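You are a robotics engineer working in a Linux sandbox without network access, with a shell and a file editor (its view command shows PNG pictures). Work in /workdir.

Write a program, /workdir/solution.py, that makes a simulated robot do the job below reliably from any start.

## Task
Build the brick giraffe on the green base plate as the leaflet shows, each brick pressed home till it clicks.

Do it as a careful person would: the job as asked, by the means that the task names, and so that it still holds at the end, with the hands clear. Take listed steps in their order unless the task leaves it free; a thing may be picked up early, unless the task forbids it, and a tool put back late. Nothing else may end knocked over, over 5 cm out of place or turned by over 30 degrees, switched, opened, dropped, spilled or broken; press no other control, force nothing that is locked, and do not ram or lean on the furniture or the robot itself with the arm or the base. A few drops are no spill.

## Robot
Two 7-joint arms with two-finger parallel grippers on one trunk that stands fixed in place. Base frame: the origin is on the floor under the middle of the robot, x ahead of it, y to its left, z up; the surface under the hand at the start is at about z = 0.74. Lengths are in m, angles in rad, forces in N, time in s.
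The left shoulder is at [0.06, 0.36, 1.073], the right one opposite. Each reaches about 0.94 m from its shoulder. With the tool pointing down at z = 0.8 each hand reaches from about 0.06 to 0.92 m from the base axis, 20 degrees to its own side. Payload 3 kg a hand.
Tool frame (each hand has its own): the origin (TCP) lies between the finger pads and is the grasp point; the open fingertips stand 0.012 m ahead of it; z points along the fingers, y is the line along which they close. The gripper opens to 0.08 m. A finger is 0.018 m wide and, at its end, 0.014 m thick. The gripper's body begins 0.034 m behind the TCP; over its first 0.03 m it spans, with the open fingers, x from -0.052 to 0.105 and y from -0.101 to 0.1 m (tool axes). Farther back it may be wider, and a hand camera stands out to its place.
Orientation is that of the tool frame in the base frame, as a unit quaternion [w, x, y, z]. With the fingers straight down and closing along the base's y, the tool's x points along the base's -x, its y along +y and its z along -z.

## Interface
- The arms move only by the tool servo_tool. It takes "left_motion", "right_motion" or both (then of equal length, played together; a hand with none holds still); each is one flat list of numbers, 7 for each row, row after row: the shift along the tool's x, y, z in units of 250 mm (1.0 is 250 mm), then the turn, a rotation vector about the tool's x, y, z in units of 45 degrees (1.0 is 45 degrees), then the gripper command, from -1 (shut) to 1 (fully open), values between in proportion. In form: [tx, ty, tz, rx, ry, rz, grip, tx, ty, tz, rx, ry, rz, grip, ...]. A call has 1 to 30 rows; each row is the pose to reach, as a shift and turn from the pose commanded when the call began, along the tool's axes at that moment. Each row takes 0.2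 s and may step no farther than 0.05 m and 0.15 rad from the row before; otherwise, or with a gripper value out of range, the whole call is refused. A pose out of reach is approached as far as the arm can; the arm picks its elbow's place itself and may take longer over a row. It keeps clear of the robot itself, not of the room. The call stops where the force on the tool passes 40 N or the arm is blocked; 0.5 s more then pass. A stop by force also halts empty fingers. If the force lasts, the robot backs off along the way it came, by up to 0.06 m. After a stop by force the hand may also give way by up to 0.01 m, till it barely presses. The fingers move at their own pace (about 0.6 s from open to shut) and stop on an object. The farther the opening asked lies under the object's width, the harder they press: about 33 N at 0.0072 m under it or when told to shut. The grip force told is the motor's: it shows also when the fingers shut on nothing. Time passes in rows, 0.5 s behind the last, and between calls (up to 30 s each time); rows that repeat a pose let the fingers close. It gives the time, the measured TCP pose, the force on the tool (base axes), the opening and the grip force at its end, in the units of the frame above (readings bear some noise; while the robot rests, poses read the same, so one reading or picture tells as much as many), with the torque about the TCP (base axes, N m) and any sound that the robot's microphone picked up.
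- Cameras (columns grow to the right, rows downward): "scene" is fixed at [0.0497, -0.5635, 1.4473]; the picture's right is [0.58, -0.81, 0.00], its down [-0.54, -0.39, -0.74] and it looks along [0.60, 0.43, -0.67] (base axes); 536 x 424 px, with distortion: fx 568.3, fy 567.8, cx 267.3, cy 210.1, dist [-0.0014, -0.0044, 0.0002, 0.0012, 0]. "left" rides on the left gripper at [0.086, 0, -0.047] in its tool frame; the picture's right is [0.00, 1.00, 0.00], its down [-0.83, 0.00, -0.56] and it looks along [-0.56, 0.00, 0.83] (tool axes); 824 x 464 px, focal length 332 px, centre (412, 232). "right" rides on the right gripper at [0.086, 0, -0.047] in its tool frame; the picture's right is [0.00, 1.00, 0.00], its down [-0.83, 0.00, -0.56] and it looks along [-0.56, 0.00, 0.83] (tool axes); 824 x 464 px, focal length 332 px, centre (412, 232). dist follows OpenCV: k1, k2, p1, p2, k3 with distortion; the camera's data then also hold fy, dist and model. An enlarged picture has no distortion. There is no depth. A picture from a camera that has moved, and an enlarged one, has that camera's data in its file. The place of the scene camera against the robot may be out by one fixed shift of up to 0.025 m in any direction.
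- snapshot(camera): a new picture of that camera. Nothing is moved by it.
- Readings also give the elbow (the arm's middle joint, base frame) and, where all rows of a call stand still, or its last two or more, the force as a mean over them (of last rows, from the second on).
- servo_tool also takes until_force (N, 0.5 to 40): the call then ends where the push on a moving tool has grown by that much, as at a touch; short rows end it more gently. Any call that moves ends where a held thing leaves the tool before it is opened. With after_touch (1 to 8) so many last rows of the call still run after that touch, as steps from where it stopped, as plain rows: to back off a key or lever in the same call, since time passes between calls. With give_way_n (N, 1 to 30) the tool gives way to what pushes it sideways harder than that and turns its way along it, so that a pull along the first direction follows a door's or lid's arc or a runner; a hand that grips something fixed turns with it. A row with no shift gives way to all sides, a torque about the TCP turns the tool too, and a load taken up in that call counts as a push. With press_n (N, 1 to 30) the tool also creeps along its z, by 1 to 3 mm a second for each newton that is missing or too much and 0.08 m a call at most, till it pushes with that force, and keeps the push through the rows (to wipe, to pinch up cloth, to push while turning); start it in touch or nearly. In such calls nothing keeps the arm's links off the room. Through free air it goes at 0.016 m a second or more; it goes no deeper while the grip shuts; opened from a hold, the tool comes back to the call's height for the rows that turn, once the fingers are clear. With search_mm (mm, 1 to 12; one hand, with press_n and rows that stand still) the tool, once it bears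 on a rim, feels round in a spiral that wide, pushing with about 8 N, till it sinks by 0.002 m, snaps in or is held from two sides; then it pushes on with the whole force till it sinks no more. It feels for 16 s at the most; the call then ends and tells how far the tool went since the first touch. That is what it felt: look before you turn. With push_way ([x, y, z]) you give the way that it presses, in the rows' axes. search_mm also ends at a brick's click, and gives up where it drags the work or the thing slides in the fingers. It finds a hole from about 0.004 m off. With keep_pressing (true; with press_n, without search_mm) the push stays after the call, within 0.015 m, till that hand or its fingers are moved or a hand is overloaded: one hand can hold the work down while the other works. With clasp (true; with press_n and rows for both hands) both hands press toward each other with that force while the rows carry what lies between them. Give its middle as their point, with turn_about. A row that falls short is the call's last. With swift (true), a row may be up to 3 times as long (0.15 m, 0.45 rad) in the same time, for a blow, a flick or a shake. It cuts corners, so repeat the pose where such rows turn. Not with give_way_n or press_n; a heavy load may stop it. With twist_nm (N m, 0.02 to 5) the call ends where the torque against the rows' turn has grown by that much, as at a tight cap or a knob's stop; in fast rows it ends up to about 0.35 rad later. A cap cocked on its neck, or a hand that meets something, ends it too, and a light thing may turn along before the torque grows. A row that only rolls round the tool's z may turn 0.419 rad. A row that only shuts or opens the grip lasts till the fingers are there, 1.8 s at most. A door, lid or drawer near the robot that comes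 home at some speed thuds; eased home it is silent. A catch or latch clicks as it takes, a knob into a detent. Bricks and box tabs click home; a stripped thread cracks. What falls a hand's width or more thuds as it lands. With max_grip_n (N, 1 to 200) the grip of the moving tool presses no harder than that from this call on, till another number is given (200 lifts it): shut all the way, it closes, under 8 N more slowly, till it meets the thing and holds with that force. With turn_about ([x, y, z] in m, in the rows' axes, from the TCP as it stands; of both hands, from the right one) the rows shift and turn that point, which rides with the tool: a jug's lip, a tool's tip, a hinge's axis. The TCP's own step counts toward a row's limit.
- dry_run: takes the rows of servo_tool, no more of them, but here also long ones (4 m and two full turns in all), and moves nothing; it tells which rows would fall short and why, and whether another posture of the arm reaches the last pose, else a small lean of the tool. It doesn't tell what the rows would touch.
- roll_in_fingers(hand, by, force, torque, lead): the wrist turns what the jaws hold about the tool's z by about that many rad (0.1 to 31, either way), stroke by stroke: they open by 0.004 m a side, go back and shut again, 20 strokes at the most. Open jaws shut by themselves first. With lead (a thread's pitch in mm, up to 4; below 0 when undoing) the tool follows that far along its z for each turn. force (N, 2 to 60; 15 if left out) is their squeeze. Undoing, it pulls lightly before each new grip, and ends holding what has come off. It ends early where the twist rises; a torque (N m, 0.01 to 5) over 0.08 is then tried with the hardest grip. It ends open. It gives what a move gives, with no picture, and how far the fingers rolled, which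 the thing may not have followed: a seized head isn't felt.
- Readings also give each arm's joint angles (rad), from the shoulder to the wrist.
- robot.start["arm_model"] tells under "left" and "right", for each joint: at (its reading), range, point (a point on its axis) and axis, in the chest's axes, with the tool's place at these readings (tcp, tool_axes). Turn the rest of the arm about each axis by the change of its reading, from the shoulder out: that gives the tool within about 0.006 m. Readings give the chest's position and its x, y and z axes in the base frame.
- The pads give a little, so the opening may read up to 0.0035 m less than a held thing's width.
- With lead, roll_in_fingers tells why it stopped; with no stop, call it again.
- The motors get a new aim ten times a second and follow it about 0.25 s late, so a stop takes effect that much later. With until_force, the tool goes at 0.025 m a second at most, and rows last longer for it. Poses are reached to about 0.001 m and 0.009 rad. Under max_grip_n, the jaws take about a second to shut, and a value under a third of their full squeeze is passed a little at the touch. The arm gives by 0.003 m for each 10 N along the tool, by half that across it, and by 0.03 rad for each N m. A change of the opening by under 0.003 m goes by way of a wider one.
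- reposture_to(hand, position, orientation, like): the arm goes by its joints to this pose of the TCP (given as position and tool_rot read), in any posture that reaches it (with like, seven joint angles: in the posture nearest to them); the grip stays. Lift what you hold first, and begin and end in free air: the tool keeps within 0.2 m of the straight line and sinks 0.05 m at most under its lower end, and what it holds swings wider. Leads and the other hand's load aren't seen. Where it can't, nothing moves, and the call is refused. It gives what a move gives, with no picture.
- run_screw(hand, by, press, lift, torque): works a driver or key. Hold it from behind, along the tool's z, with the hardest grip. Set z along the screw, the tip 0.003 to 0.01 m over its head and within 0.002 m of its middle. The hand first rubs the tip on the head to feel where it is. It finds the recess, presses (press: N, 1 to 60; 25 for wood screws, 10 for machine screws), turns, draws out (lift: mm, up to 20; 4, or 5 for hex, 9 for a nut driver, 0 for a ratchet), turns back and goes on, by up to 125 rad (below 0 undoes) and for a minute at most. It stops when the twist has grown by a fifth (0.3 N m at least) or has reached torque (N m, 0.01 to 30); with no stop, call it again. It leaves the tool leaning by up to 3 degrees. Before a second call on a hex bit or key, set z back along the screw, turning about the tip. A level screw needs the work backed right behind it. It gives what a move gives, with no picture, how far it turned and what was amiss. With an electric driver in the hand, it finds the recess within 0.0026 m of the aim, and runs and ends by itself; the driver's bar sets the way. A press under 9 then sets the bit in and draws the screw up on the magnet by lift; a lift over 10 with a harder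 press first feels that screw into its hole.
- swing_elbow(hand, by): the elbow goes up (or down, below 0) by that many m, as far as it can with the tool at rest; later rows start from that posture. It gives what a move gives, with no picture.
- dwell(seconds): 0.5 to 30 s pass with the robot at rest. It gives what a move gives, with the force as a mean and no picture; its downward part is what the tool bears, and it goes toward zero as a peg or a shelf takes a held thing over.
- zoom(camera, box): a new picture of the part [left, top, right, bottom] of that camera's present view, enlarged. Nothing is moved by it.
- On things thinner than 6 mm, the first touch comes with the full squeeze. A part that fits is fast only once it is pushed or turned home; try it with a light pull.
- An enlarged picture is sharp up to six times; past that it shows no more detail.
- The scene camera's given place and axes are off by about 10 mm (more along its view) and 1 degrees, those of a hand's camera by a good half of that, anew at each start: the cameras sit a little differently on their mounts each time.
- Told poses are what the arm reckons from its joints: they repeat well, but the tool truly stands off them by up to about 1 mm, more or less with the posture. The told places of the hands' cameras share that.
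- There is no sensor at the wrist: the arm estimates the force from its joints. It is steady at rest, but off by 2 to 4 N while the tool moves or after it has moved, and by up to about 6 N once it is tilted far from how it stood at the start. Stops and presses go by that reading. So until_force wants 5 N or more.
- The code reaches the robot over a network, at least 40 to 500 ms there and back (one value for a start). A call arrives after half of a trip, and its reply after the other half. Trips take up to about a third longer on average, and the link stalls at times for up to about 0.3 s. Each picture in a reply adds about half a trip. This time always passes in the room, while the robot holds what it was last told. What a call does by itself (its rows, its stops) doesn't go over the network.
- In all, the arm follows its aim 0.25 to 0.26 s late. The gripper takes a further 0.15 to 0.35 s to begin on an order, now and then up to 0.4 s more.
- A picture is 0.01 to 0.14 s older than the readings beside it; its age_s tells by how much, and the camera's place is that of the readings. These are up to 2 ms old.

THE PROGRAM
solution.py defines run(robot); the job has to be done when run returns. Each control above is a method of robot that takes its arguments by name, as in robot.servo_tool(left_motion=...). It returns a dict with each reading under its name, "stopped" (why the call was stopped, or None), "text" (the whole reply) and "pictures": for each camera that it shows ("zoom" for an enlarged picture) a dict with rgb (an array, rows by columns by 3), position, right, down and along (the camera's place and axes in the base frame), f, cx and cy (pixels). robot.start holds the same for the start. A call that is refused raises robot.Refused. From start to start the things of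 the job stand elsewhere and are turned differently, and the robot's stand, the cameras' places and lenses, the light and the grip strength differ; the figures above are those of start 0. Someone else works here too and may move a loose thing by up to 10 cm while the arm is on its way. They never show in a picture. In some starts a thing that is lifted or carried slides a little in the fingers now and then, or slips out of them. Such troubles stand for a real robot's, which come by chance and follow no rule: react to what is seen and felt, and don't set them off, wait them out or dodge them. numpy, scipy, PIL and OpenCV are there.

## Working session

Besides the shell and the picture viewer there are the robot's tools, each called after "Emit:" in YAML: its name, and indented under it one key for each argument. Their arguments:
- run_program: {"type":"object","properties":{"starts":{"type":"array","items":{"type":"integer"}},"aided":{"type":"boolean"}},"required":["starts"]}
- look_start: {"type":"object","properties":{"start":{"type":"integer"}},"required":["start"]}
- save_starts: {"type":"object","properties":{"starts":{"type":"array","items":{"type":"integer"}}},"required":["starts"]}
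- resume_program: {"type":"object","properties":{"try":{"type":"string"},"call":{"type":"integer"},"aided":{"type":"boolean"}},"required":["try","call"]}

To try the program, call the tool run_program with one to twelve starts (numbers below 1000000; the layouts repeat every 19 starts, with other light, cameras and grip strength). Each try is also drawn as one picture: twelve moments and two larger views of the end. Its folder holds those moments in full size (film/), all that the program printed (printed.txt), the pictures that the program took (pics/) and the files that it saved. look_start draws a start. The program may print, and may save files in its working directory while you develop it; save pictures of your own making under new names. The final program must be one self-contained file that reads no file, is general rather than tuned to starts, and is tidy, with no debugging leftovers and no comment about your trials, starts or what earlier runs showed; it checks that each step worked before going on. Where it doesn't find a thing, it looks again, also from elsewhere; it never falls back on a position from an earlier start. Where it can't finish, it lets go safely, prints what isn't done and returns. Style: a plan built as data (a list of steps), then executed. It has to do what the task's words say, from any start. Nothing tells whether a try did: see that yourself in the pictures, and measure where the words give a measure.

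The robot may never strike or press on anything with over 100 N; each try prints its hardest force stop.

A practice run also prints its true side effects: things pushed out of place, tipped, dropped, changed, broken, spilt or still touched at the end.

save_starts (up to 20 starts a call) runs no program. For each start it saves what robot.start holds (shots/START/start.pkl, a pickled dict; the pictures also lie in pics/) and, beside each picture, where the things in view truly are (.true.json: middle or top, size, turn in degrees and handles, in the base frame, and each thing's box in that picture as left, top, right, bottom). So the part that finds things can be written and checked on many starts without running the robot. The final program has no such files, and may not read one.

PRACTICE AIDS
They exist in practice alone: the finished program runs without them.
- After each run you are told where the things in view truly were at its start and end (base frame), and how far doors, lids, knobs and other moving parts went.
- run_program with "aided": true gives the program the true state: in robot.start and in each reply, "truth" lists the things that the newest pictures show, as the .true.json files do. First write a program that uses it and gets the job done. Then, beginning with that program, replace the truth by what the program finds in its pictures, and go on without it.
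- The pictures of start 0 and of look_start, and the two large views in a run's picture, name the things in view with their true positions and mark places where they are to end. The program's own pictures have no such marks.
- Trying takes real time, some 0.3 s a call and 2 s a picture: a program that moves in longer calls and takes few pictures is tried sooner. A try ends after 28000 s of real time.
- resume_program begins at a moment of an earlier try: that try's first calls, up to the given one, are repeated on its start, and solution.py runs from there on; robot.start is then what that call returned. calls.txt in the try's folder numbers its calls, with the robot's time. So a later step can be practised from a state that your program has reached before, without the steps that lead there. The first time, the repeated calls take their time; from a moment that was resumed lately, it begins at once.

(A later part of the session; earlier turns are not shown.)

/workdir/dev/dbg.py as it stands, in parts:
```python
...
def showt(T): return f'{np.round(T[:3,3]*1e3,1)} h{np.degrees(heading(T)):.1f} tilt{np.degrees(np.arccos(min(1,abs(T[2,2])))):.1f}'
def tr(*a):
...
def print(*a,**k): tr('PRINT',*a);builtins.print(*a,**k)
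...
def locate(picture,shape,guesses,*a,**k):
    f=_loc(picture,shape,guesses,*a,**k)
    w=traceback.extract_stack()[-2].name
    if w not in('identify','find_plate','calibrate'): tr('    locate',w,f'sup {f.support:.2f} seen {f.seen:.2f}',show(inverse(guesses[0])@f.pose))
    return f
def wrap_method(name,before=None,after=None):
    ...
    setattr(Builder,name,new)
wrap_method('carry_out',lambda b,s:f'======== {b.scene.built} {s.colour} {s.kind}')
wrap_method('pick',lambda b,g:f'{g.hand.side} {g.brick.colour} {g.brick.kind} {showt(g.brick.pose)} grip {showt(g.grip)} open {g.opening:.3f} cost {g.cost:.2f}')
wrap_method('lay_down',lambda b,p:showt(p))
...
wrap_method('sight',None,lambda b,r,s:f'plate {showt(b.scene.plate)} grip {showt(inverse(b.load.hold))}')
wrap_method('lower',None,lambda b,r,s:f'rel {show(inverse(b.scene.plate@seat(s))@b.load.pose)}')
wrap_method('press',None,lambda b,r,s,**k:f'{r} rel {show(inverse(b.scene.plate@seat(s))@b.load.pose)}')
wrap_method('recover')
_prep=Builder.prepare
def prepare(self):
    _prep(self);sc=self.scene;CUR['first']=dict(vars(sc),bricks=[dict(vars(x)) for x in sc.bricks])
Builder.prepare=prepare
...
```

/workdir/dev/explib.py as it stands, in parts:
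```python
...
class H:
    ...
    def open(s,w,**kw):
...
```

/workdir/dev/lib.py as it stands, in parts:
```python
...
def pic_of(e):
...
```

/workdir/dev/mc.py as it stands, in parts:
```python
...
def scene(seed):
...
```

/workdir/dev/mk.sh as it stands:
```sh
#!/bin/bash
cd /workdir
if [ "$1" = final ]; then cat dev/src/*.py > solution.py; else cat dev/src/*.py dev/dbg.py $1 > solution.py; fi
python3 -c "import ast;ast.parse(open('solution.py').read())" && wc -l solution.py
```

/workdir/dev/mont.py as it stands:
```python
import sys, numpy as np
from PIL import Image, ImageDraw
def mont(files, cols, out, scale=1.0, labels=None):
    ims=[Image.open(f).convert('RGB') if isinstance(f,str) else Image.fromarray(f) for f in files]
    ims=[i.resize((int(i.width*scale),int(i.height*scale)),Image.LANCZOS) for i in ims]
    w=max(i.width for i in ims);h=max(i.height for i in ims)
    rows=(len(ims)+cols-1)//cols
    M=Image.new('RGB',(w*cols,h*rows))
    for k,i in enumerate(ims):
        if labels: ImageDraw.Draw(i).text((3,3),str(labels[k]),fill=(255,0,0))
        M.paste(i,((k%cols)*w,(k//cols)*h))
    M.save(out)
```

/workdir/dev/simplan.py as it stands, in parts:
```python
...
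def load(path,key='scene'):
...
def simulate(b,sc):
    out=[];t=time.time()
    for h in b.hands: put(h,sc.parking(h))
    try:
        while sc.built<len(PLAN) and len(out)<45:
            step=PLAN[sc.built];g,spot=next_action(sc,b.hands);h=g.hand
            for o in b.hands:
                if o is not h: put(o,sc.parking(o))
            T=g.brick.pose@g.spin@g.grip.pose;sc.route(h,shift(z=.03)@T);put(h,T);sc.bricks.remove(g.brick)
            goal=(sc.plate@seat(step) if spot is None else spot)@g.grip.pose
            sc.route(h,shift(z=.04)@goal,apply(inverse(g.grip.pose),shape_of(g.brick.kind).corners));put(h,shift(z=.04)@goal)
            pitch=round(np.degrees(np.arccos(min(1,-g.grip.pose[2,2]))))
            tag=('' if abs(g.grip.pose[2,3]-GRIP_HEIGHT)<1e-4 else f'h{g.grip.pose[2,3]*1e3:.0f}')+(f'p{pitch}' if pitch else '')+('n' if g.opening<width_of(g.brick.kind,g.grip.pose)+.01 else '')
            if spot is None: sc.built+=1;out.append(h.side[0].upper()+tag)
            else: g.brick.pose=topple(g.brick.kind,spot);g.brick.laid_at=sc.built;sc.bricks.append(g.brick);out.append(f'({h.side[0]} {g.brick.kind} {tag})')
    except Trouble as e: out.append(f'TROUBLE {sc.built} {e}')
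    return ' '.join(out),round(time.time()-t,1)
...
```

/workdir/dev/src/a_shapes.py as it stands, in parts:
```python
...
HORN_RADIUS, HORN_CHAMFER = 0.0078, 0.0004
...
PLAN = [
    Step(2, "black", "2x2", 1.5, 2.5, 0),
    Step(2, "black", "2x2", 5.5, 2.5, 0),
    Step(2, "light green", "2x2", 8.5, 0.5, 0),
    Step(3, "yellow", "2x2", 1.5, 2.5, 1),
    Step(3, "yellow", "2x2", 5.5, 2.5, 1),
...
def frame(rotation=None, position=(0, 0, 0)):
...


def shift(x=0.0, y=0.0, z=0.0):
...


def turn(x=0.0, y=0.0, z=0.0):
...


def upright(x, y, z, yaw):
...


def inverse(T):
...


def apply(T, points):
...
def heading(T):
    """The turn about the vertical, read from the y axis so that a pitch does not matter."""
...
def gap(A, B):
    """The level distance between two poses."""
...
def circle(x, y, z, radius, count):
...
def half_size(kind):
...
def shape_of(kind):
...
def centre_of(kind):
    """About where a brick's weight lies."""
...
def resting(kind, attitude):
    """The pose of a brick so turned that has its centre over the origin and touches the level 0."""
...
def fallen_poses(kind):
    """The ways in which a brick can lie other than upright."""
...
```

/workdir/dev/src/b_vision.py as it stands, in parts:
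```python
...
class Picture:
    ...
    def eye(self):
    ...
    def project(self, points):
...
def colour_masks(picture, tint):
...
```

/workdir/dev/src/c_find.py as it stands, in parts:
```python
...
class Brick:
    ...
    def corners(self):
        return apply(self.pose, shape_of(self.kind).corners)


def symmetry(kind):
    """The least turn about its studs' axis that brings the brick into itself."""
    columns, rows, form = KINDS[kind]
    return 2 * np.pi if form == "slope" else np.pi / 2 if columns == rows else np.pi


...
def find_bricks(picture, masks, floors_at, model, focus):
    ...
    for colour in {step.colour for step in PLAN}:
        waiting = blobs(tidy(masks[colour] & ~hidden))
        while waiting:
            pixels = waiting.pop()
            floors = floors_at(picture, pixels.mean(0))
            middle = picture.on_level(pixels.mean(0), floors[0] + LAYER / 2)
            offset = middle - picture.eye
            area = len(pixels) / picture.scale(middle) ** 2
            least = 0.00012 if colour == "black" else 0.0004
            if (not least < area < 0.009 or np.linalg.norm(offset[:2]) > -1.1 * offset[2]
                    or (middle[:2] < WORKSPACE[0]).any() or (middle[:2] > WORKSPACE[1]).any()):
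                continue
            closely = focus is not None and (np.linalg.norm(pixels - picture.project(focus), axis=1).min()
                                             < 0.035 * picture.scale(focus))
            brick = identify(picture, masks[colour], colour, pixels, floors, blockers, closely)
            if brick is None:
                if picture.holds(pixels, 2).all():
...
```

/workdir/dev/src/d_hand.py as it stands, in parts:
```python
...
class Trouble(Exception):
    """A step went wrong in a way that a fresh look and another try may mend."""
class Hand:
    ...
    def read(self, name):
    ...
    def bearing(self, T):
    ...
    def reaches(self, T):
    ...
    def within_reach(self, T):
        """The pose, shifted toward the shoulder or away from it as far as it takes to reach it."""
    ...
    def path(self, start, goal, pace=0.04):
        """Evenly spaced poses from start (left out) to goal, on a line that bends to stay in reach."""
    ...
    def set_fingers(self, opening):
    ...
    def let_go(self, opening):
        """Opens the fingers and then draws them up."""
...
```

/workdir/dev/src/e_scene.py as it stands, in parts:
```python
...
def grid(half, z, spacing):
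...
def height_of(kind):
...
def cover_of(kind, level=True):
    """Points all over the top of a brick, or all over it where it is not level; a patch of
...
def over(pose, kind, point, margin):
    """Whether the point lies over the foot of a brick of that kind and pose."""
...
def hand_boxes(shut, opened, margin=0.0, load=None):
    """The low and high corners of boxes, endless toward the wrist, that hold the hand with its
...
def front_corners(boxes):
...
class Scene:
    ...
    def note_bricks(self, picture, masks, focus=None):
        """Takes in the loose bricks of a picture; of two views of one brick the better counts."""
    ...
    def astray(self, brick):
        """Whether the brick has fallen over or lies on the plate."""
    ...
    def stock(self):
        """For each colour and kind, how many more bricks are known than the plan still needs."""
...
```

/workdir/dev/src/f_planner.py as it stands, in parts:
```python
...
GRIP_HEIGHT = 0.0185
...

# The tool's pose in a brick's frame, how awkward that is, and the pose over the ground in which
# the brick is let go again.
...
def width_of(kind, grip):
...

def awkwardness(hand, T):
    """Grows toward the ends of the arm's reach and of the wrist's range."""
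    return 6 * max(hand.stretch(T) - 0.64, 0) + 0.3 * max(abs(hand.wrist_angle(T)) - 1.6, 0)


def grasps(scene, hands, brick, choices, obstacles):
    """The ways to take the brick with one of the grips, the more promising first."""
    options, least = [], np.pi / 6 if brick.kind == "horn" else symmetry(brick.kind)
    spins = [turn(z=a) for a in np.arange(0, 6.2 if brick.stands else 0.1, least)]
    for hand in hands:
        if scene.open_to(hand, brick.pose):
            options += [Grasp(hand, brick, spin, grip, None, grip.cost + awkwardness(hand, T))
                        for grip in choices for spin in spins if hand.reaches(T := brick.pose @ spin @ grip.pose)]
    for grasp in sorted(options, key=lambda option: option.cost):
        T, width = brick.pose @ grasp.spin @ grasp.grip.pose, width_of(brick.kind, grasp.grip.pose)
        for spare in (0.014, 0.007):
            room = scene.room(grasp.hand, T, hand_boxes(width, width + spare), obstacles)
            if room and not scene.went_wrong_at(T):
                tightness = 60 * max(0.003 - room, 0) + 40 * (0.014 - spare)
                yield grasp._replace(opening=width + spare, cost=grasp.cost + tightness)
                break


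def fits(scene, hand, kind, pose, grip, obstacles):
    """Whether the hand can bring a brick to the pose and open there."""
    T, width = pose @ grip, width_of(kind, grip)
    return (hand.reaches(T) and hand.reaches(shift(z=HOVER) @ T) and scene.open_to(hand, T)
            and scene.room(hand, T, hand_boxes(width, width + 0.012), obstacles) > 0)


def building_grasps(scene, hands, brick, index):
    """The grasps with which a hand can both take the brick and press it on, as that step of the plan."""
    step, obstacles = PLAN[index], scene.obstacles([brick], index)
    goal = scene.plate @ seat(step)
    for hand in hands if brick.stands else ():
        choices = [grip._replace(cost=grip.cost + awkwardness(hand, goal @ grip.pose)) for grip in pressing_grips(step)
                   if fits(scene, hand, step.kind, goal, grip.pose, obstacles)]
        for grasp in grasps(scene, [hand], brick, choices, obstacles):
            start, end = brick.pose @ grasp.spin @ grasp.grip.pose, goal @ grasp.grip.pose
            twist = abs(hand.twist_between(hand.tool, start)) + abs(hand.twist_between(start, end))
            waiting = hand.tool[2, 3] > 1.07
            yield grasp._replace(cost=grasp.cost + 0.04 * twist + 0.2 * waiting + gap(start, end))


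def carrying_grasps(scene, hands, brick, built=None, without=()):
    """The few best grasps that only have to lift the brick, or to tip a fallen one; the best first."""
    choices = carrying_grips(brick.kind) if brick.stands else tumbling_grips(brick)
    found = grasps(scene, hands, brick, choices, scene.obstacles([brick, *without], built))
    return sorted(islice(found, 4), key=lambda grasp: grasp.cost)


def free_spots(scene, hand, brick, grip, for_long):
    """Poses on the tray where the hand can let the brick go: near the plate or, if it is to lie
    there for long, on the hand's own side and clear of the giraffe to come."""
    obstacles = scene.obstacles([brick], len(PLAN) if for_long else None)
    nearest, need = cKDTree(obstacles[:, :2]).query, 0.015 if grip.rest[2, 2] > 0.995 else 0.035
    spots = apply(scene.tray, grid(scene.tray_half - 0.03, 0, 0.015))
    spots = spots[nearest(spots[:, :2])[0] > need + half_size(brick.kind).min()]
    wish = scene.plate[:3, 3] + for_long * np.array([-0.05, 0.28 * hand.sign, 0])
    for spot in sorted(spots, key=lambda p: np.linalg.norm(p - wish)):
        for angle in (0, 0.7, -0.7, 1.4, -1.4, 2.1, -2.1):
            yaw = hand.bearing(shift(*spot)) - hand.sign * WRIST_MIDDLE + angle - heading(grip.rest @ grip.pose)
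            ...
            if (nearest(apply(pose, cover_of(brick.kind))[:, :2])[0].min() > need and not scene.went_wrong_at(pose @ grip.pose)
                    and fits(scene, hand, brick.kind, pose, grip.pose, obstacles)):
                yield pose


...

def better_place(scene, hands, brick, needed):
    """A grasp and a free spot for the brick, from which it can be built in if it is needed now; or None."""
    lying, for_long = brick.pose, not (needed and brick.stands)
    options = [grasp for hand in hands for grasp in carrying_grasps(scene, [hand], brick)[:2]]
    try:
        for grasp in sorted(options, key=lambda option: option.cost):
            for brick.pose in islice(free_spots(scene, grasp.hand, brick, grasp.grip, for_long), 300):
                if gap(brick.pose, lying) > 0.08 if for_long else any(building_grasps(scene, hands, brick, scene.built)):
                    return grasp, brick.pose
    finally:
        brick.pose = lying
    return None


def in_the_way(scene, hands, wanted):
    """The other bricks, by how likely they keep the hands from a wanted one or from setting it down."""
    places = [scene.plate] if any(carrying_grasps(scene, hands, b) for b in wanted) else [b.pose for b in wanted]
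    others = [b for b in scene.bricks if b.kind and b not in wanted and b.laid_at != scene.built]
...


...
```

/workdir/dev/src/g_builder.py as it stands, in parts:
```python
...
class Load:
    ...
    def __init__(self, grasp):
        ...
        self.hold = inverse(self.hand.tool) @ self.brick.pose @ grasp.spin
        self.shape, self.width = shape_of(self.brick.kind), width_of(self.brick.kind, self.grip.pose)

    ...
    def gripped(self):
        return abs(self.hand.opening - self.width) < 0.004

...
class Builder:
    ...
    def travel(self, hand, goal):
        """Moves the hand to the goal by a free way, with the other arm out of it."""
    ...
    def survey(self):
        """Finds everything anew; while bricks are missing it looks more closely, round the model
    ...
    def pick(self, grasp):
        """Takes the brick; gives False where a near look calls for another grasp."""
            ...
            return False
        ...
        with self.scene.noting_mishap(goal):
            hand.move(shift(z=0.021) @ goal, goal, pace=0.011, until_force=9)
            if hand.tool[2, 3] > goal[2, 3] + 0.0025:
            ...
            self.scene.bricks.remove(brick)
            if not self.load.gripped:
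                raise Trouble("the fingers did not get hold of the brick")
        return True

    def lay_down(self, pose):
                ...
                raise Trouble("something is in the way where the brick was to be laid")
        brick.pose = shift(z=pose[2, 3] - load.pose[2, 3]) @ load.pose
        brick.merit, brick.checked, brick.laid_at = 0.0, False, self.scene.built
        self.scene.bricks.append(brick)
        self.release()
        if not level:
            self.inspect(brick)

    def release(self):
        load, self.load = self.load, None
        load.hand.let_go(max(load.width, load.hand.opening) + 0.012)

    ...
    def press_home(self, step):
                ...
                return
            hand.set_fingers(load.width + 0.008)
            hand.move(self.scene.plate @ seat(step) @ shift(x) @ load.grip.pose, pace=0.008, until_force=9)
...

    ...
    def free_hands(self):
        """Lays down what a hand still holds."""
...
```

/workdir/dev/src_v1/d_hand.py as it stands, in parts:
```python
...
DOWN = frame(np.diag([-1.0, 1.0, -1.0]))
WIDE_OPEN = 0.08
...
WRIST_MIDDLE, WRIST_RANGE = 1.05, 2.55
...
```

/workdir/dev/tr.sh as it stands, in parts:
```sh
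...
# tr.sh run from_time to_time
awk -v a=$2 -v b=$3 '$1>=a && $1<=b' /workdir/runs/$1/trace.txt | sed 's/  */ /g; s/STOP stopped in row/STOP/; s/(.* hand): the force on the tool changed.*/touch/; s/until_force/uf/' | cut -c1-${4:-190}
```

```bash
cd /workdir; python3 - <<'E'
p='dev/src/f_planner.py';s=open(p).read()
a=s.index("# The tool's pose in a brick's frame");b=s.index('def awkwardness(')
s=s[:a]+'''# The tool's pose in a brick's frame, the brick's width between the fingers, how awkward that is,
# and the pose over the ground in which the brick is let go again.
Grip = namedtuple("Grip", "pose width cost rest")
# A grip on a brick that is first turned into itself (spin), and the opening on the way down.
Grasp = namedtuple("Grasp", "hand brick spin grip opening cost")


def usable(kind, proposals):
    """Those of the (pose, cost, rest) proposals in which the brick fits in the hand, as grips; a
    rest is raised a little where the hand would otherwise touch the ground."""
    found = []
    for pose, cost, rest in proposals:
        local = apply(inverse(pose), cover_of(kind, False))
        width = 2 * abs(local[abs(local[:, 0]) < 0.02, 1]).max()
        drop = max(0.0005 - apply(rest @ pose, front_corners(hand_boxes(width, width + 0.012)))[:, 2].min(), 0)
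        if width < WIDE_OPEN - 0.014 and local[:, 2].min() > -0.029 and drop < 0.035:
            found.append(Grip(pose, width, cost + 50 * drop, shift(z=drop) @ rest))
    return found


def grips(kind, quarter_turns, offsets, lifts, pitches=(0,)):
    """Grips on a standing brick; the offsets, of which the first is best, run along the fingers' width."""
    return usable(kind, [
        (turn(z=k * np.pi / 2) @ shift(x * (1 if k < 2 else -1), 0, GRIP_HEIGHT + lift) @ turn(y=pitch) @ DOWN,
         abs(pitch) + 40 * lift + (lift < 0) + 20 * abs(x - offsets[0]), np.eye(4))
        for pitch, lift, x, k in product(pitches, lifts, offsets, quarter_turns)])


@functools.cache
def pressing_grips(step):
    return grips(step.kind, (0, 1, 2, 3) if step.kind in ("2x2", "horn") else (0, 2), [step.grip], (0, 0.003))


@functools.cache
def carrying_grips(kind):
    """Grips that may also be off centre, lengthwise, high (beside the rim) or pitched (far away)."""
    lifts, pitches, asides = (0, 0.004, 0.008), (0, -0.2, 0.2, -0.37, 0.37, 0.55, 0.7), (0, -0.009, 0.009)
    if "slope" in kind:
        back = -half_size(kind)[0]
        by_the_lip = [grip for lift, pitch in ((-0.004, 0), (-0.003, 0.2), (-0.002, 0.37), (-0.001, 0.55))
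                      for grip in grips(kind, (1, 3), asides, (lift,), {pitch, -pitch})]
        return grips(kind, (0, 2), (back + 0.012, back + 0.005), lifts, pitches) + by_the_lip
    offsets = {"2x6": (0, -0.02, 0.02, -0.036, 0.036), "horn": (0,)}.get(kind, asides)
    return grips(kind, (0, 1) if kind == "2x3" else (0,), offsets, lifts, pitches)


def tips(kind, attitude):
    """The turns about y that make a brick so turned topple toward its foot when let go, with their cost."""
    angles = np.arange(0, np.pi, 0.035)
    corners = apply(attitude, shape_of(kind).corners - centre_of(kind))
    heights = (np.outer(np.sin(angles), corners[:, 0]) - np.outer(np.cos(angles), corners[:, 2])).max(1)
    sunk = np.maximum.accumulate(heights) - heights
    for depth, cost in ((0.0014, 0), (0.0005, 0.4)):
        past = (sunk > depth).argmax()
        rest = angles[past + (np.diff(heights[past:], append=1) > 0).argmax()]
        gain = (turn(y=rest) @ attitude)[2, 2] - attitude[2, 2]
        if past and gain > (-0.1 if kind == "2x6" else 0.3):
            yield angles[past], cost + 1.5 * (gain < 0.3)


def grip_heights(corners):
    return {0.0175, *(max(0.0175, corners[:, 2].max() - depth) for depth in (0, 0.008))}


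def tumbling_grips(brick):
    """Grips across a level axis of a fallen brick, about which the wrist then tips it over."""
    kind, proposals = brick.kind, []
    for axis in np.vstack([np.eye(3), -np.eye(3)]):
        across = brick.pose[:3, :3] @ axis
        if abs(across[2]) > 0.4 or (axis[2] and kind != "2x6"):
            continue
        ahead = np.cross(across, [0, 0, 1]) / np.linalg.norm(across[:2])
        attitude = frame(np.array([ahead, across, np.cross(ahead, across)]) @ brick.pose[:3, :3])
        lying = resting(kind, attitude)
        corners = apply(lying, shape_of(kind).corners)
        offsets = (0,) if "slope" in kind and axis[0] else (0, min(corners[:, 0].min() + 0.012, -0.005))
        for angle, cost in tips(kind, attitude):
            rest = resting(kind, turn(y=angle) @ attitude)
            proposals += [(inverse(lying) @ shift(x, 0, z) @ turn(y=pitch) @ turn(z=half) @ DOWN,
                           cost - 0.4 * pitch - 10 * x, rest) for x, z, pitch, half
                          in product(offsets, grip_heights(corners), np.arange(-0.9, 0.1, 0.15), (0, np.pi))]
    return usable(kind, proposals)


def rough_grips(brick):
    """Grips from any side, whichever way the brick lies, that only serve to get it into the open."""
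    lying = resting(brick.kind, frame(brick.pose[:3, :3]))
    heights = grip_heights(apply(lying, shape_of(brick.kind).corners))
    return usable(brick.kind, [
        (inverse(lying) @ turn(z=yaw) @ shift(back * np.sign(pitch), 0, z) @ turn(y=pitch) @ DOWN,
         4 + 0.5 * abs(pitch) + 40 * back + 0.5 * abs(np.sin(2 * (yaw - heading(lying)))), lying)
        for yaw, pitch, back, z in product(heading(lying) + np.arange(24) * np.pi / 12,
                                           (0.1, 0.4, 0.55, -0.4, -0.75, -1.0), (0, 0.011), heights)])


'''+s[b:]
s=s.replace('''def grasps(scene, hands, brick, choices, obstacles):
    """The ways to take the brick with one of the grips, the more promising first."""
    options, least = [], np.pi / 6 if brick.kind == "horn" else symmetry(brick.kind)
    spins = [turn(z=a) for a in np.arange(0, 6.2 if brick.stands else 0.1, least)]
''','''def spins_of(kind):
    return [turn(z=a) for a in np.arange(0, 6.2, np.pi / 6 if kind == "horn" else symmetry(kind))]


def grasps(scene, hands, brick, choices, obstacles, spins=(np.eye(4),)):
    """The ways to take the brick with one of the grips, the more promising first."""
    options = []
''')
s=s.replace("T, width = brick.pose @ grasp.spin @ grasp.grip.pose, width_of(brick.kind, grasp.grip.pose)","T, width = brick.pose @ grasp.spin @ grasp.grip.pose, grasp.grip.width")
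s=s.replace('''def fits(scene, hand, kind, pose, grip, obstacles):
    """Whether the hand can bring a brick to the pose and open there."""
    T, width = pose @ grip, width_of(kind, grip)
''','''def fits(scene, hand, pose, grip, obstacles):
    """Whether the hand can bring a brick to the pose and open there."""
    T, width = pose @ grip.pose, grip.width
''')
s=s.replace("fits(scene, hand, step.kind, goal, grip.pose, obstacles)","fits(scene, hand, goal, grip, obstacles)").replace("fits(scene, hand, brick.kind, pose, grip.pose, obstacles)","fits(scene, hand, pose, grip, obstacles)")
s=s.replace("grasps(scene, [hand], brick, choices, obstacles):\n            start","grasps(scene, [hand], brick, choices, obstacles, spins_of(step.kind)):\n            start")
a=s.index('def carrying_grasps(');b=s.index('def free_spots(')
s=s[:a]+'''def carrying_grasps(scene, hands, brick, built=None, without=(), roughly=False):
    """The few best grasps that only have to lift the brick, or to tip a fallen one; the best first."""
    obstacles = scene.obstacles([brick, *without], built)
    if brick.stands and not roughly:
        found = grasps(scene, hands, brick, carrying_grips(brick.kind), obstacles, spins_of(brick.kind))
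    else:
        found = grasps(scene, hands, brick, (rough_grips if roughly else tumbling_grips)(brick), obstacles)
    return sorted(islice(found, 4), key=lambda grasp: grasp.cost)


'''+s[b:]
a=s.index('def better_place(');b=s.index('def in_the_way(')
s=s[:a]+'''def better_place(scene, hands, brick, needed):
    """A grasp and a free spot for the brick, from which it can be built in if it is needed now; or None."""
    for roughly in (False, True):
        for_long = roughly or not (needed and brick.stands)
        options = [grasp for hand in hands for grasp in carrying_grasps(scene, [hand], brick, roughly=roughly)[:2]]
        for grasp in sorted(options, key=lambda option: option.cost):
            for spot in islice(free_spots(scene, grasp.hand, brick, grasp.grip, for_long), 300):
                with brick.supposed_at(spot):
                    suits = for_long or any(building_grasps(scene, hands, brick, scene.built))
                if suits and gap(spot, brick.pose) > 0.06 * for_long * (roughly or brick.stands):
                    return grasp, spot
        if options and brick.stands:
            break
    return None


'''+s[b:]
open(p,'w').write(s)
p='dev/src/c_find.py';s=open(p).read()
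s=s.replace('''        return apply(self.pose, shape_of(self.kind).corners)
''','''        return apply(self.pose, shape_of(self.kind).corners)

    @contextlib.contextmanager
    def supposed_at(self, pose):
        true, self.pose = self.pose, pose
        yield
        self.pose = true
''')
open(p,'w').write(s)
p='dev/src/e_scene.py';s=open(p).read()
s=s.replace('''    if not level:
        return grid(half_size(kind), np.linspace(0, height_of(kind), 4), 0.006)
    if kind == "horn":
        return circle(0, 0, height_of(kind), HORN_RADIUS, 16)[0]
    return grid(half_size(kind), height_of(kind), 0.006)
''','''    heights = np.linspace(height_of(kind), 0, 1 if level else 4)
    if kind == "horn":
        return np.vstack([circle(0, 0, z, HORN_RADIUS, 16)[0] for z in heights])
    return grid(half_size(kind), heights, 0.006)
''')
open(p,'w').write(s)
p='dev/src/g_builder.py';s=open(p).read()
s=s.replace("self.shape, self.width = shape_of(self.brick.kind), width_of(self.brick.kind, self.grip.pose)","self.shape = shape_of(self.brick.kind)")
s=s.replace("return abs(self.hand.opening - self.width) < 0.004","return self.hand.opening > 0.008")
s=s.replace("load.hand.let_go(max(load.width, load.hand.opening) + 0.012)","load.hand.let_go(max(load.grip.width, load.hand.opening) + 0.012)")
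s=s.replace("hand.set_fingers(load.width + 0.008)","hand.set_fingers(load.grip.width + 0.008)")
s=s.replace('''            if not self.load.gripped:
                raise Trouble("the fingers did not get''','''            if not self.load.gripped or hand.opening > grasp.grip.width + 0.004:
                raise Trouble("the fingers did not get''')
s=s.replace('''        brick.pose = shift(z=pose[2, 3] - load.pose[2, 3]) @ load.pose
''','''        brick.pose = shift(*apply(load.pose, centre_of(brick.kind))[:2], self.scene.tray[2, 3]) @ resting(brick.kind, frame(pose[:3, :3]))
''')
open(p,'w').write(s)
p='dev/simplan.py';s=open(p).read()
s=s.replace("width_of(g.brick.kind,g.grip.pose)","g.grip.width");open(p,'w').write(s)
E
grep -n width_of dev/src/*.py; (timeout 550 python3 dev/mc2.py 0 24 > dev/mc1.txt &  timeout 550 python3 dev/mc2.py 24 48 > dev/mc2.txt; wait); cat dev/mc1.txt dev/mc2.txt | cut -c1-190 | sort -k3,5 | grep -e FAIL -e "c[4-9]" -e "rest 3" -e other; python3 -c "
import sys;sys.path.insert(0,'dev')
from lib import *
for k in ('2x2 slope','2x3 slope'):
  r=fallen_poses(k)[3]
  for z in (0,np.pi): print(k,[(round(np.degrees(a)),c) for a,c in tips(k,frame((turn(z=z)@r)[:3,:3]))])"
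```

```text
16 11 2x2 rest 0  OK ['l:6>6 drop0 c4.0', 'l:9>50 drop0 c0.1'] 2.5
4 5 2x2 rest 0  OK ['r:6>6 drop0 c4.0', 'r:6>6 drop0 c4.0', 'r:6>6 drop0 c4.0', 'r:6>6 drop0 c4.0', 'r:34>24 drop-0 c0.2'] 8.1
44 13 2x2 rest 0  OK ['l:23>23 drop0 c4.2', 'l:9>50 drop0 c0.1'] 1.4
8 1 2x2 rest 0  OK ['r:6>6 drop0 c4.0', 'other', 'r:6>6 drop0 c4.0', 'l:9>50 drop0 c0.1'] 3.0
41 6 2x2 rest 1  OK ['l:26>50 drop0 c0.8', 'r:6>6 drop0 c4.0', 'r:34>24 drop0 c0.3'] 2.6
12 10 2x2 slope rest 1  OK ['l:32>32 drop0 c4.5', 'l:9>46 drop0 c0.1'] 2.3
33 12 2x2 slope rest 3  OK ['r:26>62 drop18 c1.6'] 0.2
35 12 2x2 slope rest 3  OK ['l:26>66 drop28 c2.0', 'l:9>52 drop0 c0.1'] 0.7
36 10 2x2 slope rest 1  OK ['l:23>23 drop0 c4.6', 'l:9>46 drop0 c0.1'] 3.4
39 12 2x2 slope rest 1  OK ['r:23>23 drop0 c4.2', 'r:9>46 drop0 c0.1'] 1.9
40 10 2x2 slope rest 3  OK ['r:26>62 drop18 c1.5'] 0.4
6 12 2x2 slope rest 0  OK ['r:23>23 drop0 c4.6', 'r:26>28 drop0 c0.2'] 3.3
27 16 2x3 rest 0  OK ['l:23>23 drop0 c4.2', 'l:9>50 drop0 c0.1'] 0.7
0 17 2x3 slope rest 3  OK ['r:26>68 drop18 c1.6'] 0.2
23 17 2x3 slope rest 0  OK ['l:23>23 drop0 c4.2', 'l:9>46 drop0 c0.1'] 0.8
42 18 horn rest 1  OK ['r:23>23 drop0 c5.1', 'r:0>48 drop0 c0.0', 'r:17>55 drop8 c1.0'] 1.8
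2x2 slope [(110, np.float64(0.0)), (92, np.float64(0.4))]
2x2 slope [(98, np.float64(0.0)), (88, np.float64(0.4))]
2x3 slope [(110, np.float64(0.0)), (102, np.float64(0.4))]
2x3 slope [(102, np.float64(0.0)), (94, np.float64(0.4))]
```

```bash
cd /workdir; python3 - <<'E'
p='dev/src/f_planner.py';s=open(p).read()
s=s.replace('''                with brick.supposed_at(spot):
                    suits = for_long or any(building_grasps(scene, hands, brick, scene.built))
                if suits and gap(spot, brick.pose) > 0.06 * for_long * (roughly or brick.stands):
                    return grasp, spot
''','''                if for_long and brick.stands and gap(spot, brick.pose) < 0.08:
                    continue
                with brick.supposed_at(spot):
                    if (carrying_grasps(scene, hands, brick) if roughly
                            else for_long or any(building_grasps(scene, hands, brick, scene.built))):
                        return grasp, spot
''')
open(p,'w').write(s)
p='dev/dbg.py';s=open(p).read()
s=s.replace("lambda b,s:f'======== {b.scene.built} {s.colour} {s.kind}'","lambda b,i:f'======== {i} {PLAN[i].colour} {PLAN[i].kind}'")
s=s.replace("grip {showt(g.grip)} open","up {g.brick.pose[2,2]:.2f} grip {showt(g.grip.pose)} open")
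s=s.replace("wrap_method('lower',None,lambda b,r,s:","wrap_method('lower',None,lambda b,r,s,n:")
s=s.replace("wrap_method('recover')","""wrap_method('recover')
wrap_method('press_home',None,lambda b,r,s:b.load.hand.sounds)
def brs(x): return f'{x.colour} {x.kind} {np.round(x.centre*1e3)} up {x.pose[2,2]:.2f} m{x.merit:.3f}'
wrap_method('inspect',lambda b,x:brs(x),lambda b,r,x:[brs(y) for y in b.scene.bricks if np.linalg.norm(y.centre-x.centre)<.05])""")
s=s.replace("if w not in('identify','find_plate','calibrate')","if w in('pinpoint','sight','measure')")
open(p,'w').write(s)
E
cat > dev/t19.py <<'E'
import sys;sys.path.insert(0,'dev')
from simplan import *
for path in sys.argv[1:]:
    L=pickle.load(open(path,'rb'));n,b,sc=load(path);old=sc.bricks;sc.bricks=[];t=time.time()
    E=[e for e in L['log'] if 'survey' in e['where'] and 'prepare' in e['where']]
    for e in E[:4]:
        p=pic_of(e);sc.note_bricks(p,colour_masks(p,e['tint']))
    print(n,len(E),'stock',{k:v for k,v in sc.stock().items() if v},round(time.time()-t,1),'s', 'astray',sum(sc.astray(x) for x in sc.bricks if x.kind),'maxdiff',max(min(gap(o.pose,x.pose) for x in sc.bricks) for o in old if o.kind).round(4))
E
python3 dev/t19.py runs/010_start*/log.pkl
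cat > dev/t20.py <<'E'
import sys;sys.path.insert(0,'dev')
from simplan import *
path='runs/010_start3/log.pkl';L=pickle.load(open(path,'rb'));n,b,sc=load(path)
for i in range(37,50):
    e=L['log'][i];sc.plate=e['scene']['plate'];sc.built=e['scene']['built'];sc.bricks=[];p=pic_of(e);t=time.time()
    ref=[x for x in L['log'][42]['scene']['bricks'] if x['colour']=='brown'];ref=min(ref,key=lambda x:gap(x['pose'],L['log'][42]['tool']))
    if e['where'][-1] not in('view_from','pinpoint'): continue
    sc.note_bricks(p,colour_masks(p,e['tint']),apply(ref['pose'],(0,0,.01)))
    print(i,e['where'][-2:],[(x.colour,x.kind,np.round(x.centre*1e3),round(x.pose[2,2],2),round(x.merit,3)) for x in sc.bricks if gap(x.pose,ref['pose'])<.05],round(time.time()-t,1))
E
python3 dev/t20.py
```

```text
0 8 stock {('black', 'horn'): -1, ('black', None): 1} 9.7 s astray 0 maxdiff 0.0036
1 4 stock {('black', None): 1} 8.6 s astray 0 maxdiff 0.0002
11 5 stock {('black', None): 2, ('black', 'horn'): -1} 10.1 s astray 0 maxdiff 0.0053
14 4 stock {('black', None): 1} 9.5 s astray 0 maxdiff 0.0002
3 4 stock {('black', None): 2} 7.0 s astray 0 maxdiff 0.0002
4 4 stock {} 8.9 s astray 0 maxdiff 0.0001
7 4 stock {('black', None): 1} 8.6 s astray 0 maxdiff 0.0001
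9 5 stock {('black', 'horn'): -1, ('black', None): 2} 9.0 s astray 0 maxdiff 0.0057
37 ['view_of', 'view_from'] [('brown', '2x2', array([690.,  58., 761.]), np.float64(-1.0), np.float64(0.196))] 0.8
38 ['view_of', 'view_from'] [('brown', '2x2', array([690.,  59., 761.]), np.float64(-1.0), np.float64(0.201))] 1.6
39 ['view_of', 'view_from'] [('brown', '2x2', array([690.,  60., 761.]), np.float64(-1.0), np.float64(0.227))] 0.7
40 ['view_of', 'view_from'] [] 1.2
41 ['view_of', 'view_from'] [('brown', '2x2', array([691.,  60., 761.]), np.float64(-1.0), np.float64(0.246))] 0.9
42 ['pick', 'pinpoint'] [('brown', '2x2', array([691.,  59., 761.]), np.float64(-1.0), np.float64(0.214))] 0.4
43 ['view_of', 'view_from'] [('brown', '2x2', array([689.,  59., 761.]), np.float64(-1.0), np.float64(0.196))] 0.7
44 ['view_of', 'view_from'] [('brown', '2x2', array([691.,  59., 761.]), np.float64(-1.0), np.float64(0.196))] 1.5
45 ['view_of', 'view_from'] [('brown', '2x2', array([691.,  61., 761.]), np.float64(-1.0), np.float64(0.219))] 0.8
46 ['view_of', 'view_from'] [] 1.2
47 ['view_of', 'view_from'] [('brown', '2x2', array([691.,  60., 761.]), np.float64(-1.0), np.float64(0.245))] 1.0
48 ['pick', 'pinpoint'] [('brown', '2x2', array([691.,  59., 761.]), np.float64(-1.0), np.float64(0.21))] 0.5
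49 ['view_of', 'view_from'] [('brown', '2x2', array([690.,  58., 761.]), np.float64(-1.0), np.float64(0.185))] 0.7
```

```bash
cd /workdir; n=$(grep -n "======== 18" runs/010_start0/trace.txt | head -1 | cut -d: -f1); sed -n "$n,+75p" runs/010_start0/trace.txt | sed 's/  */ /g; s/STOP stopped in row/STOP/; s/(.* hand): the force on the tool changed.*/touch/; s/until_force/uf/' | cut -c1-165 | grep -v "play" | head -48; head -40 runs/010_start0/trace.txt | grep -e look -e survey | tr '\n' ' ' | sed 's/  */ /g' | cut -c1-600
```

```text
 677.2 carry_out ======== 18 black horn
 677.2 pick left black horn [650. 56.7 749.1] h-0.5 tilt0.0 grip [ 0. 0. 18.5] h-0.0 tilt0.0 open 0.029 cost 0.80
 684.4 look 61 left f=1041
 684.4 locate pinpoint sup 0.80 seen 0.14 [ 0.8 0.8 -0.8] r[ 0. -0. 12.3]
 693.3 sight 
 693.3 look 62 left f=543
 693.3 locate sight sup 0.81 seen 0.11 [ 1.6 0.7 -0.8] r[0.2 0.9 4. ]
 693.3 locate sight sup 0.81 seen 0.57 [0.4 1.6 0.7] r[ 0. 0. -0.1]
 693.3 -> sight plate [ 626.5 -160.2 749.6] h-79.3 tilt0.0 grip [-1.8 -0.3 19.3] h-4.3 tilt0.9
 693.3 lower 
 702.1 -> lower rel [-0.4 -0. 2.6] r[ 0. -0. -0.1]
 702.1 press 
 706.9 -> press False rel [1.2 0.6 1.1] r[ 0.7 -0.7 0.5]
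 709.9 sight 
 709.9 look 63 left f=537
 709.9 locate sight sup 0.80 seen 0.10 [0.3 0. 1.1] r[-0.1 -1.8 5.9]
 709.9 locate sight sup 0.77 seen 0.56 [ 0.5 0.2 -0.9] r[-0. -0. 0.1]
 709.9 -> sight plate [ 626.8 -160.7 748.7] h-79.2 tilt0.0 grip [-1.6 -0.2 18.3] h-10.2 tilt0.9
 709.9 lower 
 718.8 -> lower rel [-0. 0.7 3.6] r[ 0.3 -0.2 0.3]
 718.8 press 
 723.5 -> press False rel [1.4 0.6 3.1] r[ 0.5 -0.9 0.3]
 726.5 sight 
 726.5 look 64 left f=524
 726.5 locate sight sup 0.77 seen 0.11 [ 0. -0.1 0. ] r[-0.4 0.1 7.9]
 726.5 locate sight sup 0.82 seen 0.54 [ 0.3 -0.3 0.7] r[ 0. 0. -0.2]
 726.5 -> sight plate [ 626.5 -161. 749.3] h-79.3 tilt0.0 grip [-1.6 0. 18.2] h-18.1 tilt1.0
 726.5 lower 
 735.4 -> lower rel [0.3 0.9 3. ] r[ 0. -0. 0.1]
 735.4 press 
 748.3 -> press True rel [-2.1 1.3 2.9] r[ 0.8 -0.9 -0.1]
 750.3 carry_out ======== 19 black horn
 750.3 pick left black horn [487.2 315.2 740.1] h4.0 tilt0.0 grip [ 0. 0. 18.5] h-0.0 tilt0.0 open 0.029 cost 0.00
 754.5 look 65 left f=1041
 754.5 locate pinpoint sup 0.84 seen 0.14 [ 1.2 0.9 -0.9] r[ -0. -0. -13.2]
 758.9 lay_down [519.7 -74.3 749.1] h-57.7 tilt0.0
 767.3 pick right black horn [519.7 -74.5 749.1] h-57.7 tilt0.0 grip [ 0. 0. 18.5] h90.0 tilt0.0 open 0.029 cost 0.63
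 4.2 look 0 left f=332 4.2 look 1 right f=332 16.2 look 2 left f=332 22.4 look 3 left f=332 27.3 look 4 left f=332 33.0 look 5 left f=332 44.9 look 6 right f=332 50.3 look 7 right f=332 55.6 look 8 right f=332 61.2 look 9 right f=332 61.2 survey 69.1 look 10 right f=332 71.8 look 11 right f=332 77.8 look 12 left f=332 80.6 look 13 left f=332 93.9 look 14 left f=332 97.8 look 15 left f=332 
```

```bash
cd /workdir; cat > dev/t21.py <<'E'
import sys;sys.path.insert(0,'dev')
from simplan import *
from mont import mont
path='runs/010_start0/log.pkl';L=pickle.load(open(path,'rb'));n,b,sc=load(path);ims=[]
for i in (12,13,14,15):
    e=L['log'][i];p=pic_of(e);m=colour_masks(p,e['tint']);u=p.project(np.array([.4872,.3152,.75])).astype(int);print(i,u,p.eye)
    sc.bricks=[];sc.note_bricks(p,m);print([(x.colour,x.kind,np.round(x.centre*1e3)) for x in sc.bricks if x.colour=='black'])
    im=p.rgb.astype('u1').copy();im2=im.copy();im2[m['black']]=(255,0,255);cv2.circle(im,tuple(map(int,u)),20,(255,0,0),1);ims+=[im,im2]
mont(ims[:6],2,'dev/m1.png',.7)
E
python3 dev/t21.py
```

```text
12 [650 125] [0.48 0.09 1.08]
[('black', 'horn', array([650.,  56., 759.]))]
13 [397 131] [0.47 0.33 1.08]
[('black', 'horn', array([649.,  56., 759.])), ('black', None, array([543., 672., 750.]))]
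14 [392 -75] [0.69 0.33 1.07]
[('black', 'horn', array([649.,  57., 759.]))]
15 [655 -28] [0.65 0.11 1.07]
[('black', 'horn', array([650.,  57., 759.])), ('black', '2x2', array([748., -83., 759.]))]
```

View /workdir/dev/m1.png

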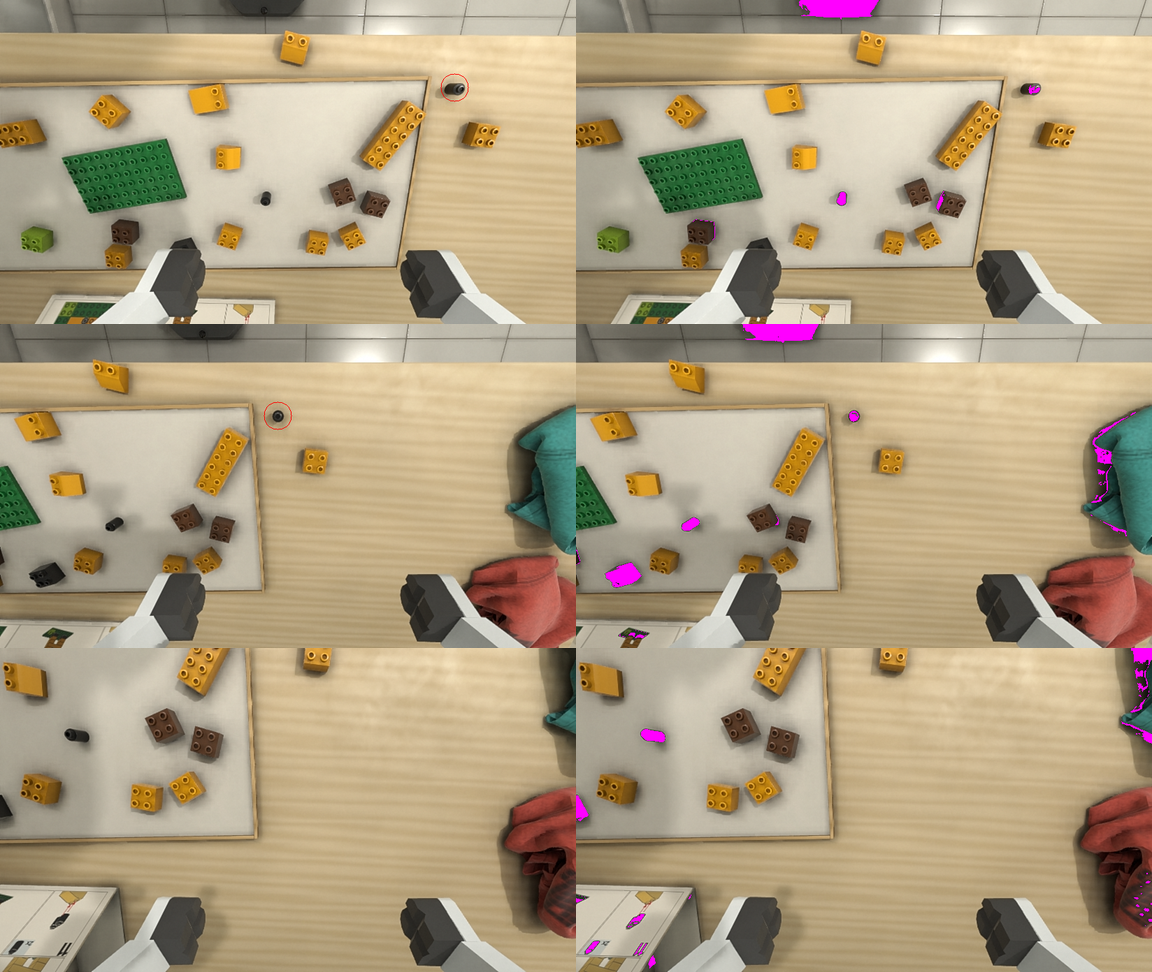

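```bash
cd /workdir; sed -i 's/least = 0.00012 if colour == "black" else 0.0004/least = 0.00007 if colour == "black" else 0.0004/' dev/src/c_find.py; python3 dev/t21.py | grep horn; python3 dev/t19.py runs/010_start*/log.pkl
```

```text
[('black', None, array([490., 320., 750.])), ('black', 'horn', array([650.,  56., 759.]))]
[('black', None, array([489., 314., 750.])), ('black', 'horn', array([649.,  56., 759.])), ('black', None, array([543., 672., 750.]))]
[('black', 'horn', array([649.,  57., 759.]))]
[('black', 'horn', array([650.,  57., 759.])), ('black', '2x2', array([748., -83., 759.]))]
0 8 stock {('black', None): 2, ('black', 'horn'): -1} 9.1 s astray 0 maxdiff 0.0036
1 4 stock {('black', None): 1} 9.1 s astray 0 maxdiff 0.0002
11 5 stock {('black', None): 3, ('black', 'horn'): -1} 9.8 s astray 0 maxdiff 0.0053
14 4 stock {('black', None): 1} 9.3 s astray 0 maxdiff 0.0002
3 4 stock {('black', None): 2} 6.6 s astray 0 maxdiff 0.0002
4 4 stock {} 8.8 s astray 0 maxdiff 0.0001
7 4 stock {('black', None): 2} 8.0 s astray 0 maxdiff 0.0001
9 5 stock {('black', 'horn'): -1, ('black', None): 3} 9.1 s astray 0 maxdiff 0.0057
```

```bash
cd /workdir; cat > dev/exp6.py <<'E'


_prep2=Builder.prepare
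def prepare(self):
    _prep2(self);sc=self.scene
    rng=np.random.default_rng(int(abs(sc.plate[0,3])*1e6))
    kinds=['2x2','horn',['2x2 slope','2x3 slope'][rng.integers(2)],['2x3','2x6','2x2'][rng.integers(3)]]
    for n,kind in enumerate(kinds):
      try:
        c=[(g.cost+rng.random(),g) for br in sc.bricks if br.kind==kind and br.laid_at is None for g in carrying_grasps(sc,self.hands,br)[:1]]
        g=min(c,key=lambda x:x[0])[1]
        if not self.pick(g) and not self.pick(carrying_grasps(sc,self.hands,g.brick)[0]): continue
        h=g.hand;spot=next(free_spots(sc,h,g.brick,g.grip._replace(rest=turn(y=.2)),True))
        p=sc.plate[:3,3] if n==0 else spot[:3,3]
        T=upright(*p[:2],.749+.115,h.bearing(shift(*p))-h.sign*WRIST_MIDDLE)@turn(*[(.9,0),(0,1.0),(.9,0),(-.9,0)][rng.integers(4)])@DOWN
        if not h.reaches(T): T=upright(*p[:2],.749+.115,h.bearing(shift(*p)))@turn(x=.9)@DOWN
        self.travel(h,h.within_reach(T));h.set_fingers(.07);self.load=None;tr('DROPPED',g.brick.colour,kind,showt(T))
        g.brick.pose=shift(*p);g.brick.laid_at=0;sc.bricks.append(g.brick)
      except (Trouble,StopIteration,ValueError,IndexError) as e: tr('EXP',repr(e));self.free_hands()
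    self.survey();tr('AFTER DROPS',[brs(x) for x in sc.bricks if not x.kind or sc.astray(x)])
Builder.prepare=prepare
E
dev/mk.sh dev/exp6.py
```

```text
1828 solution.py
```

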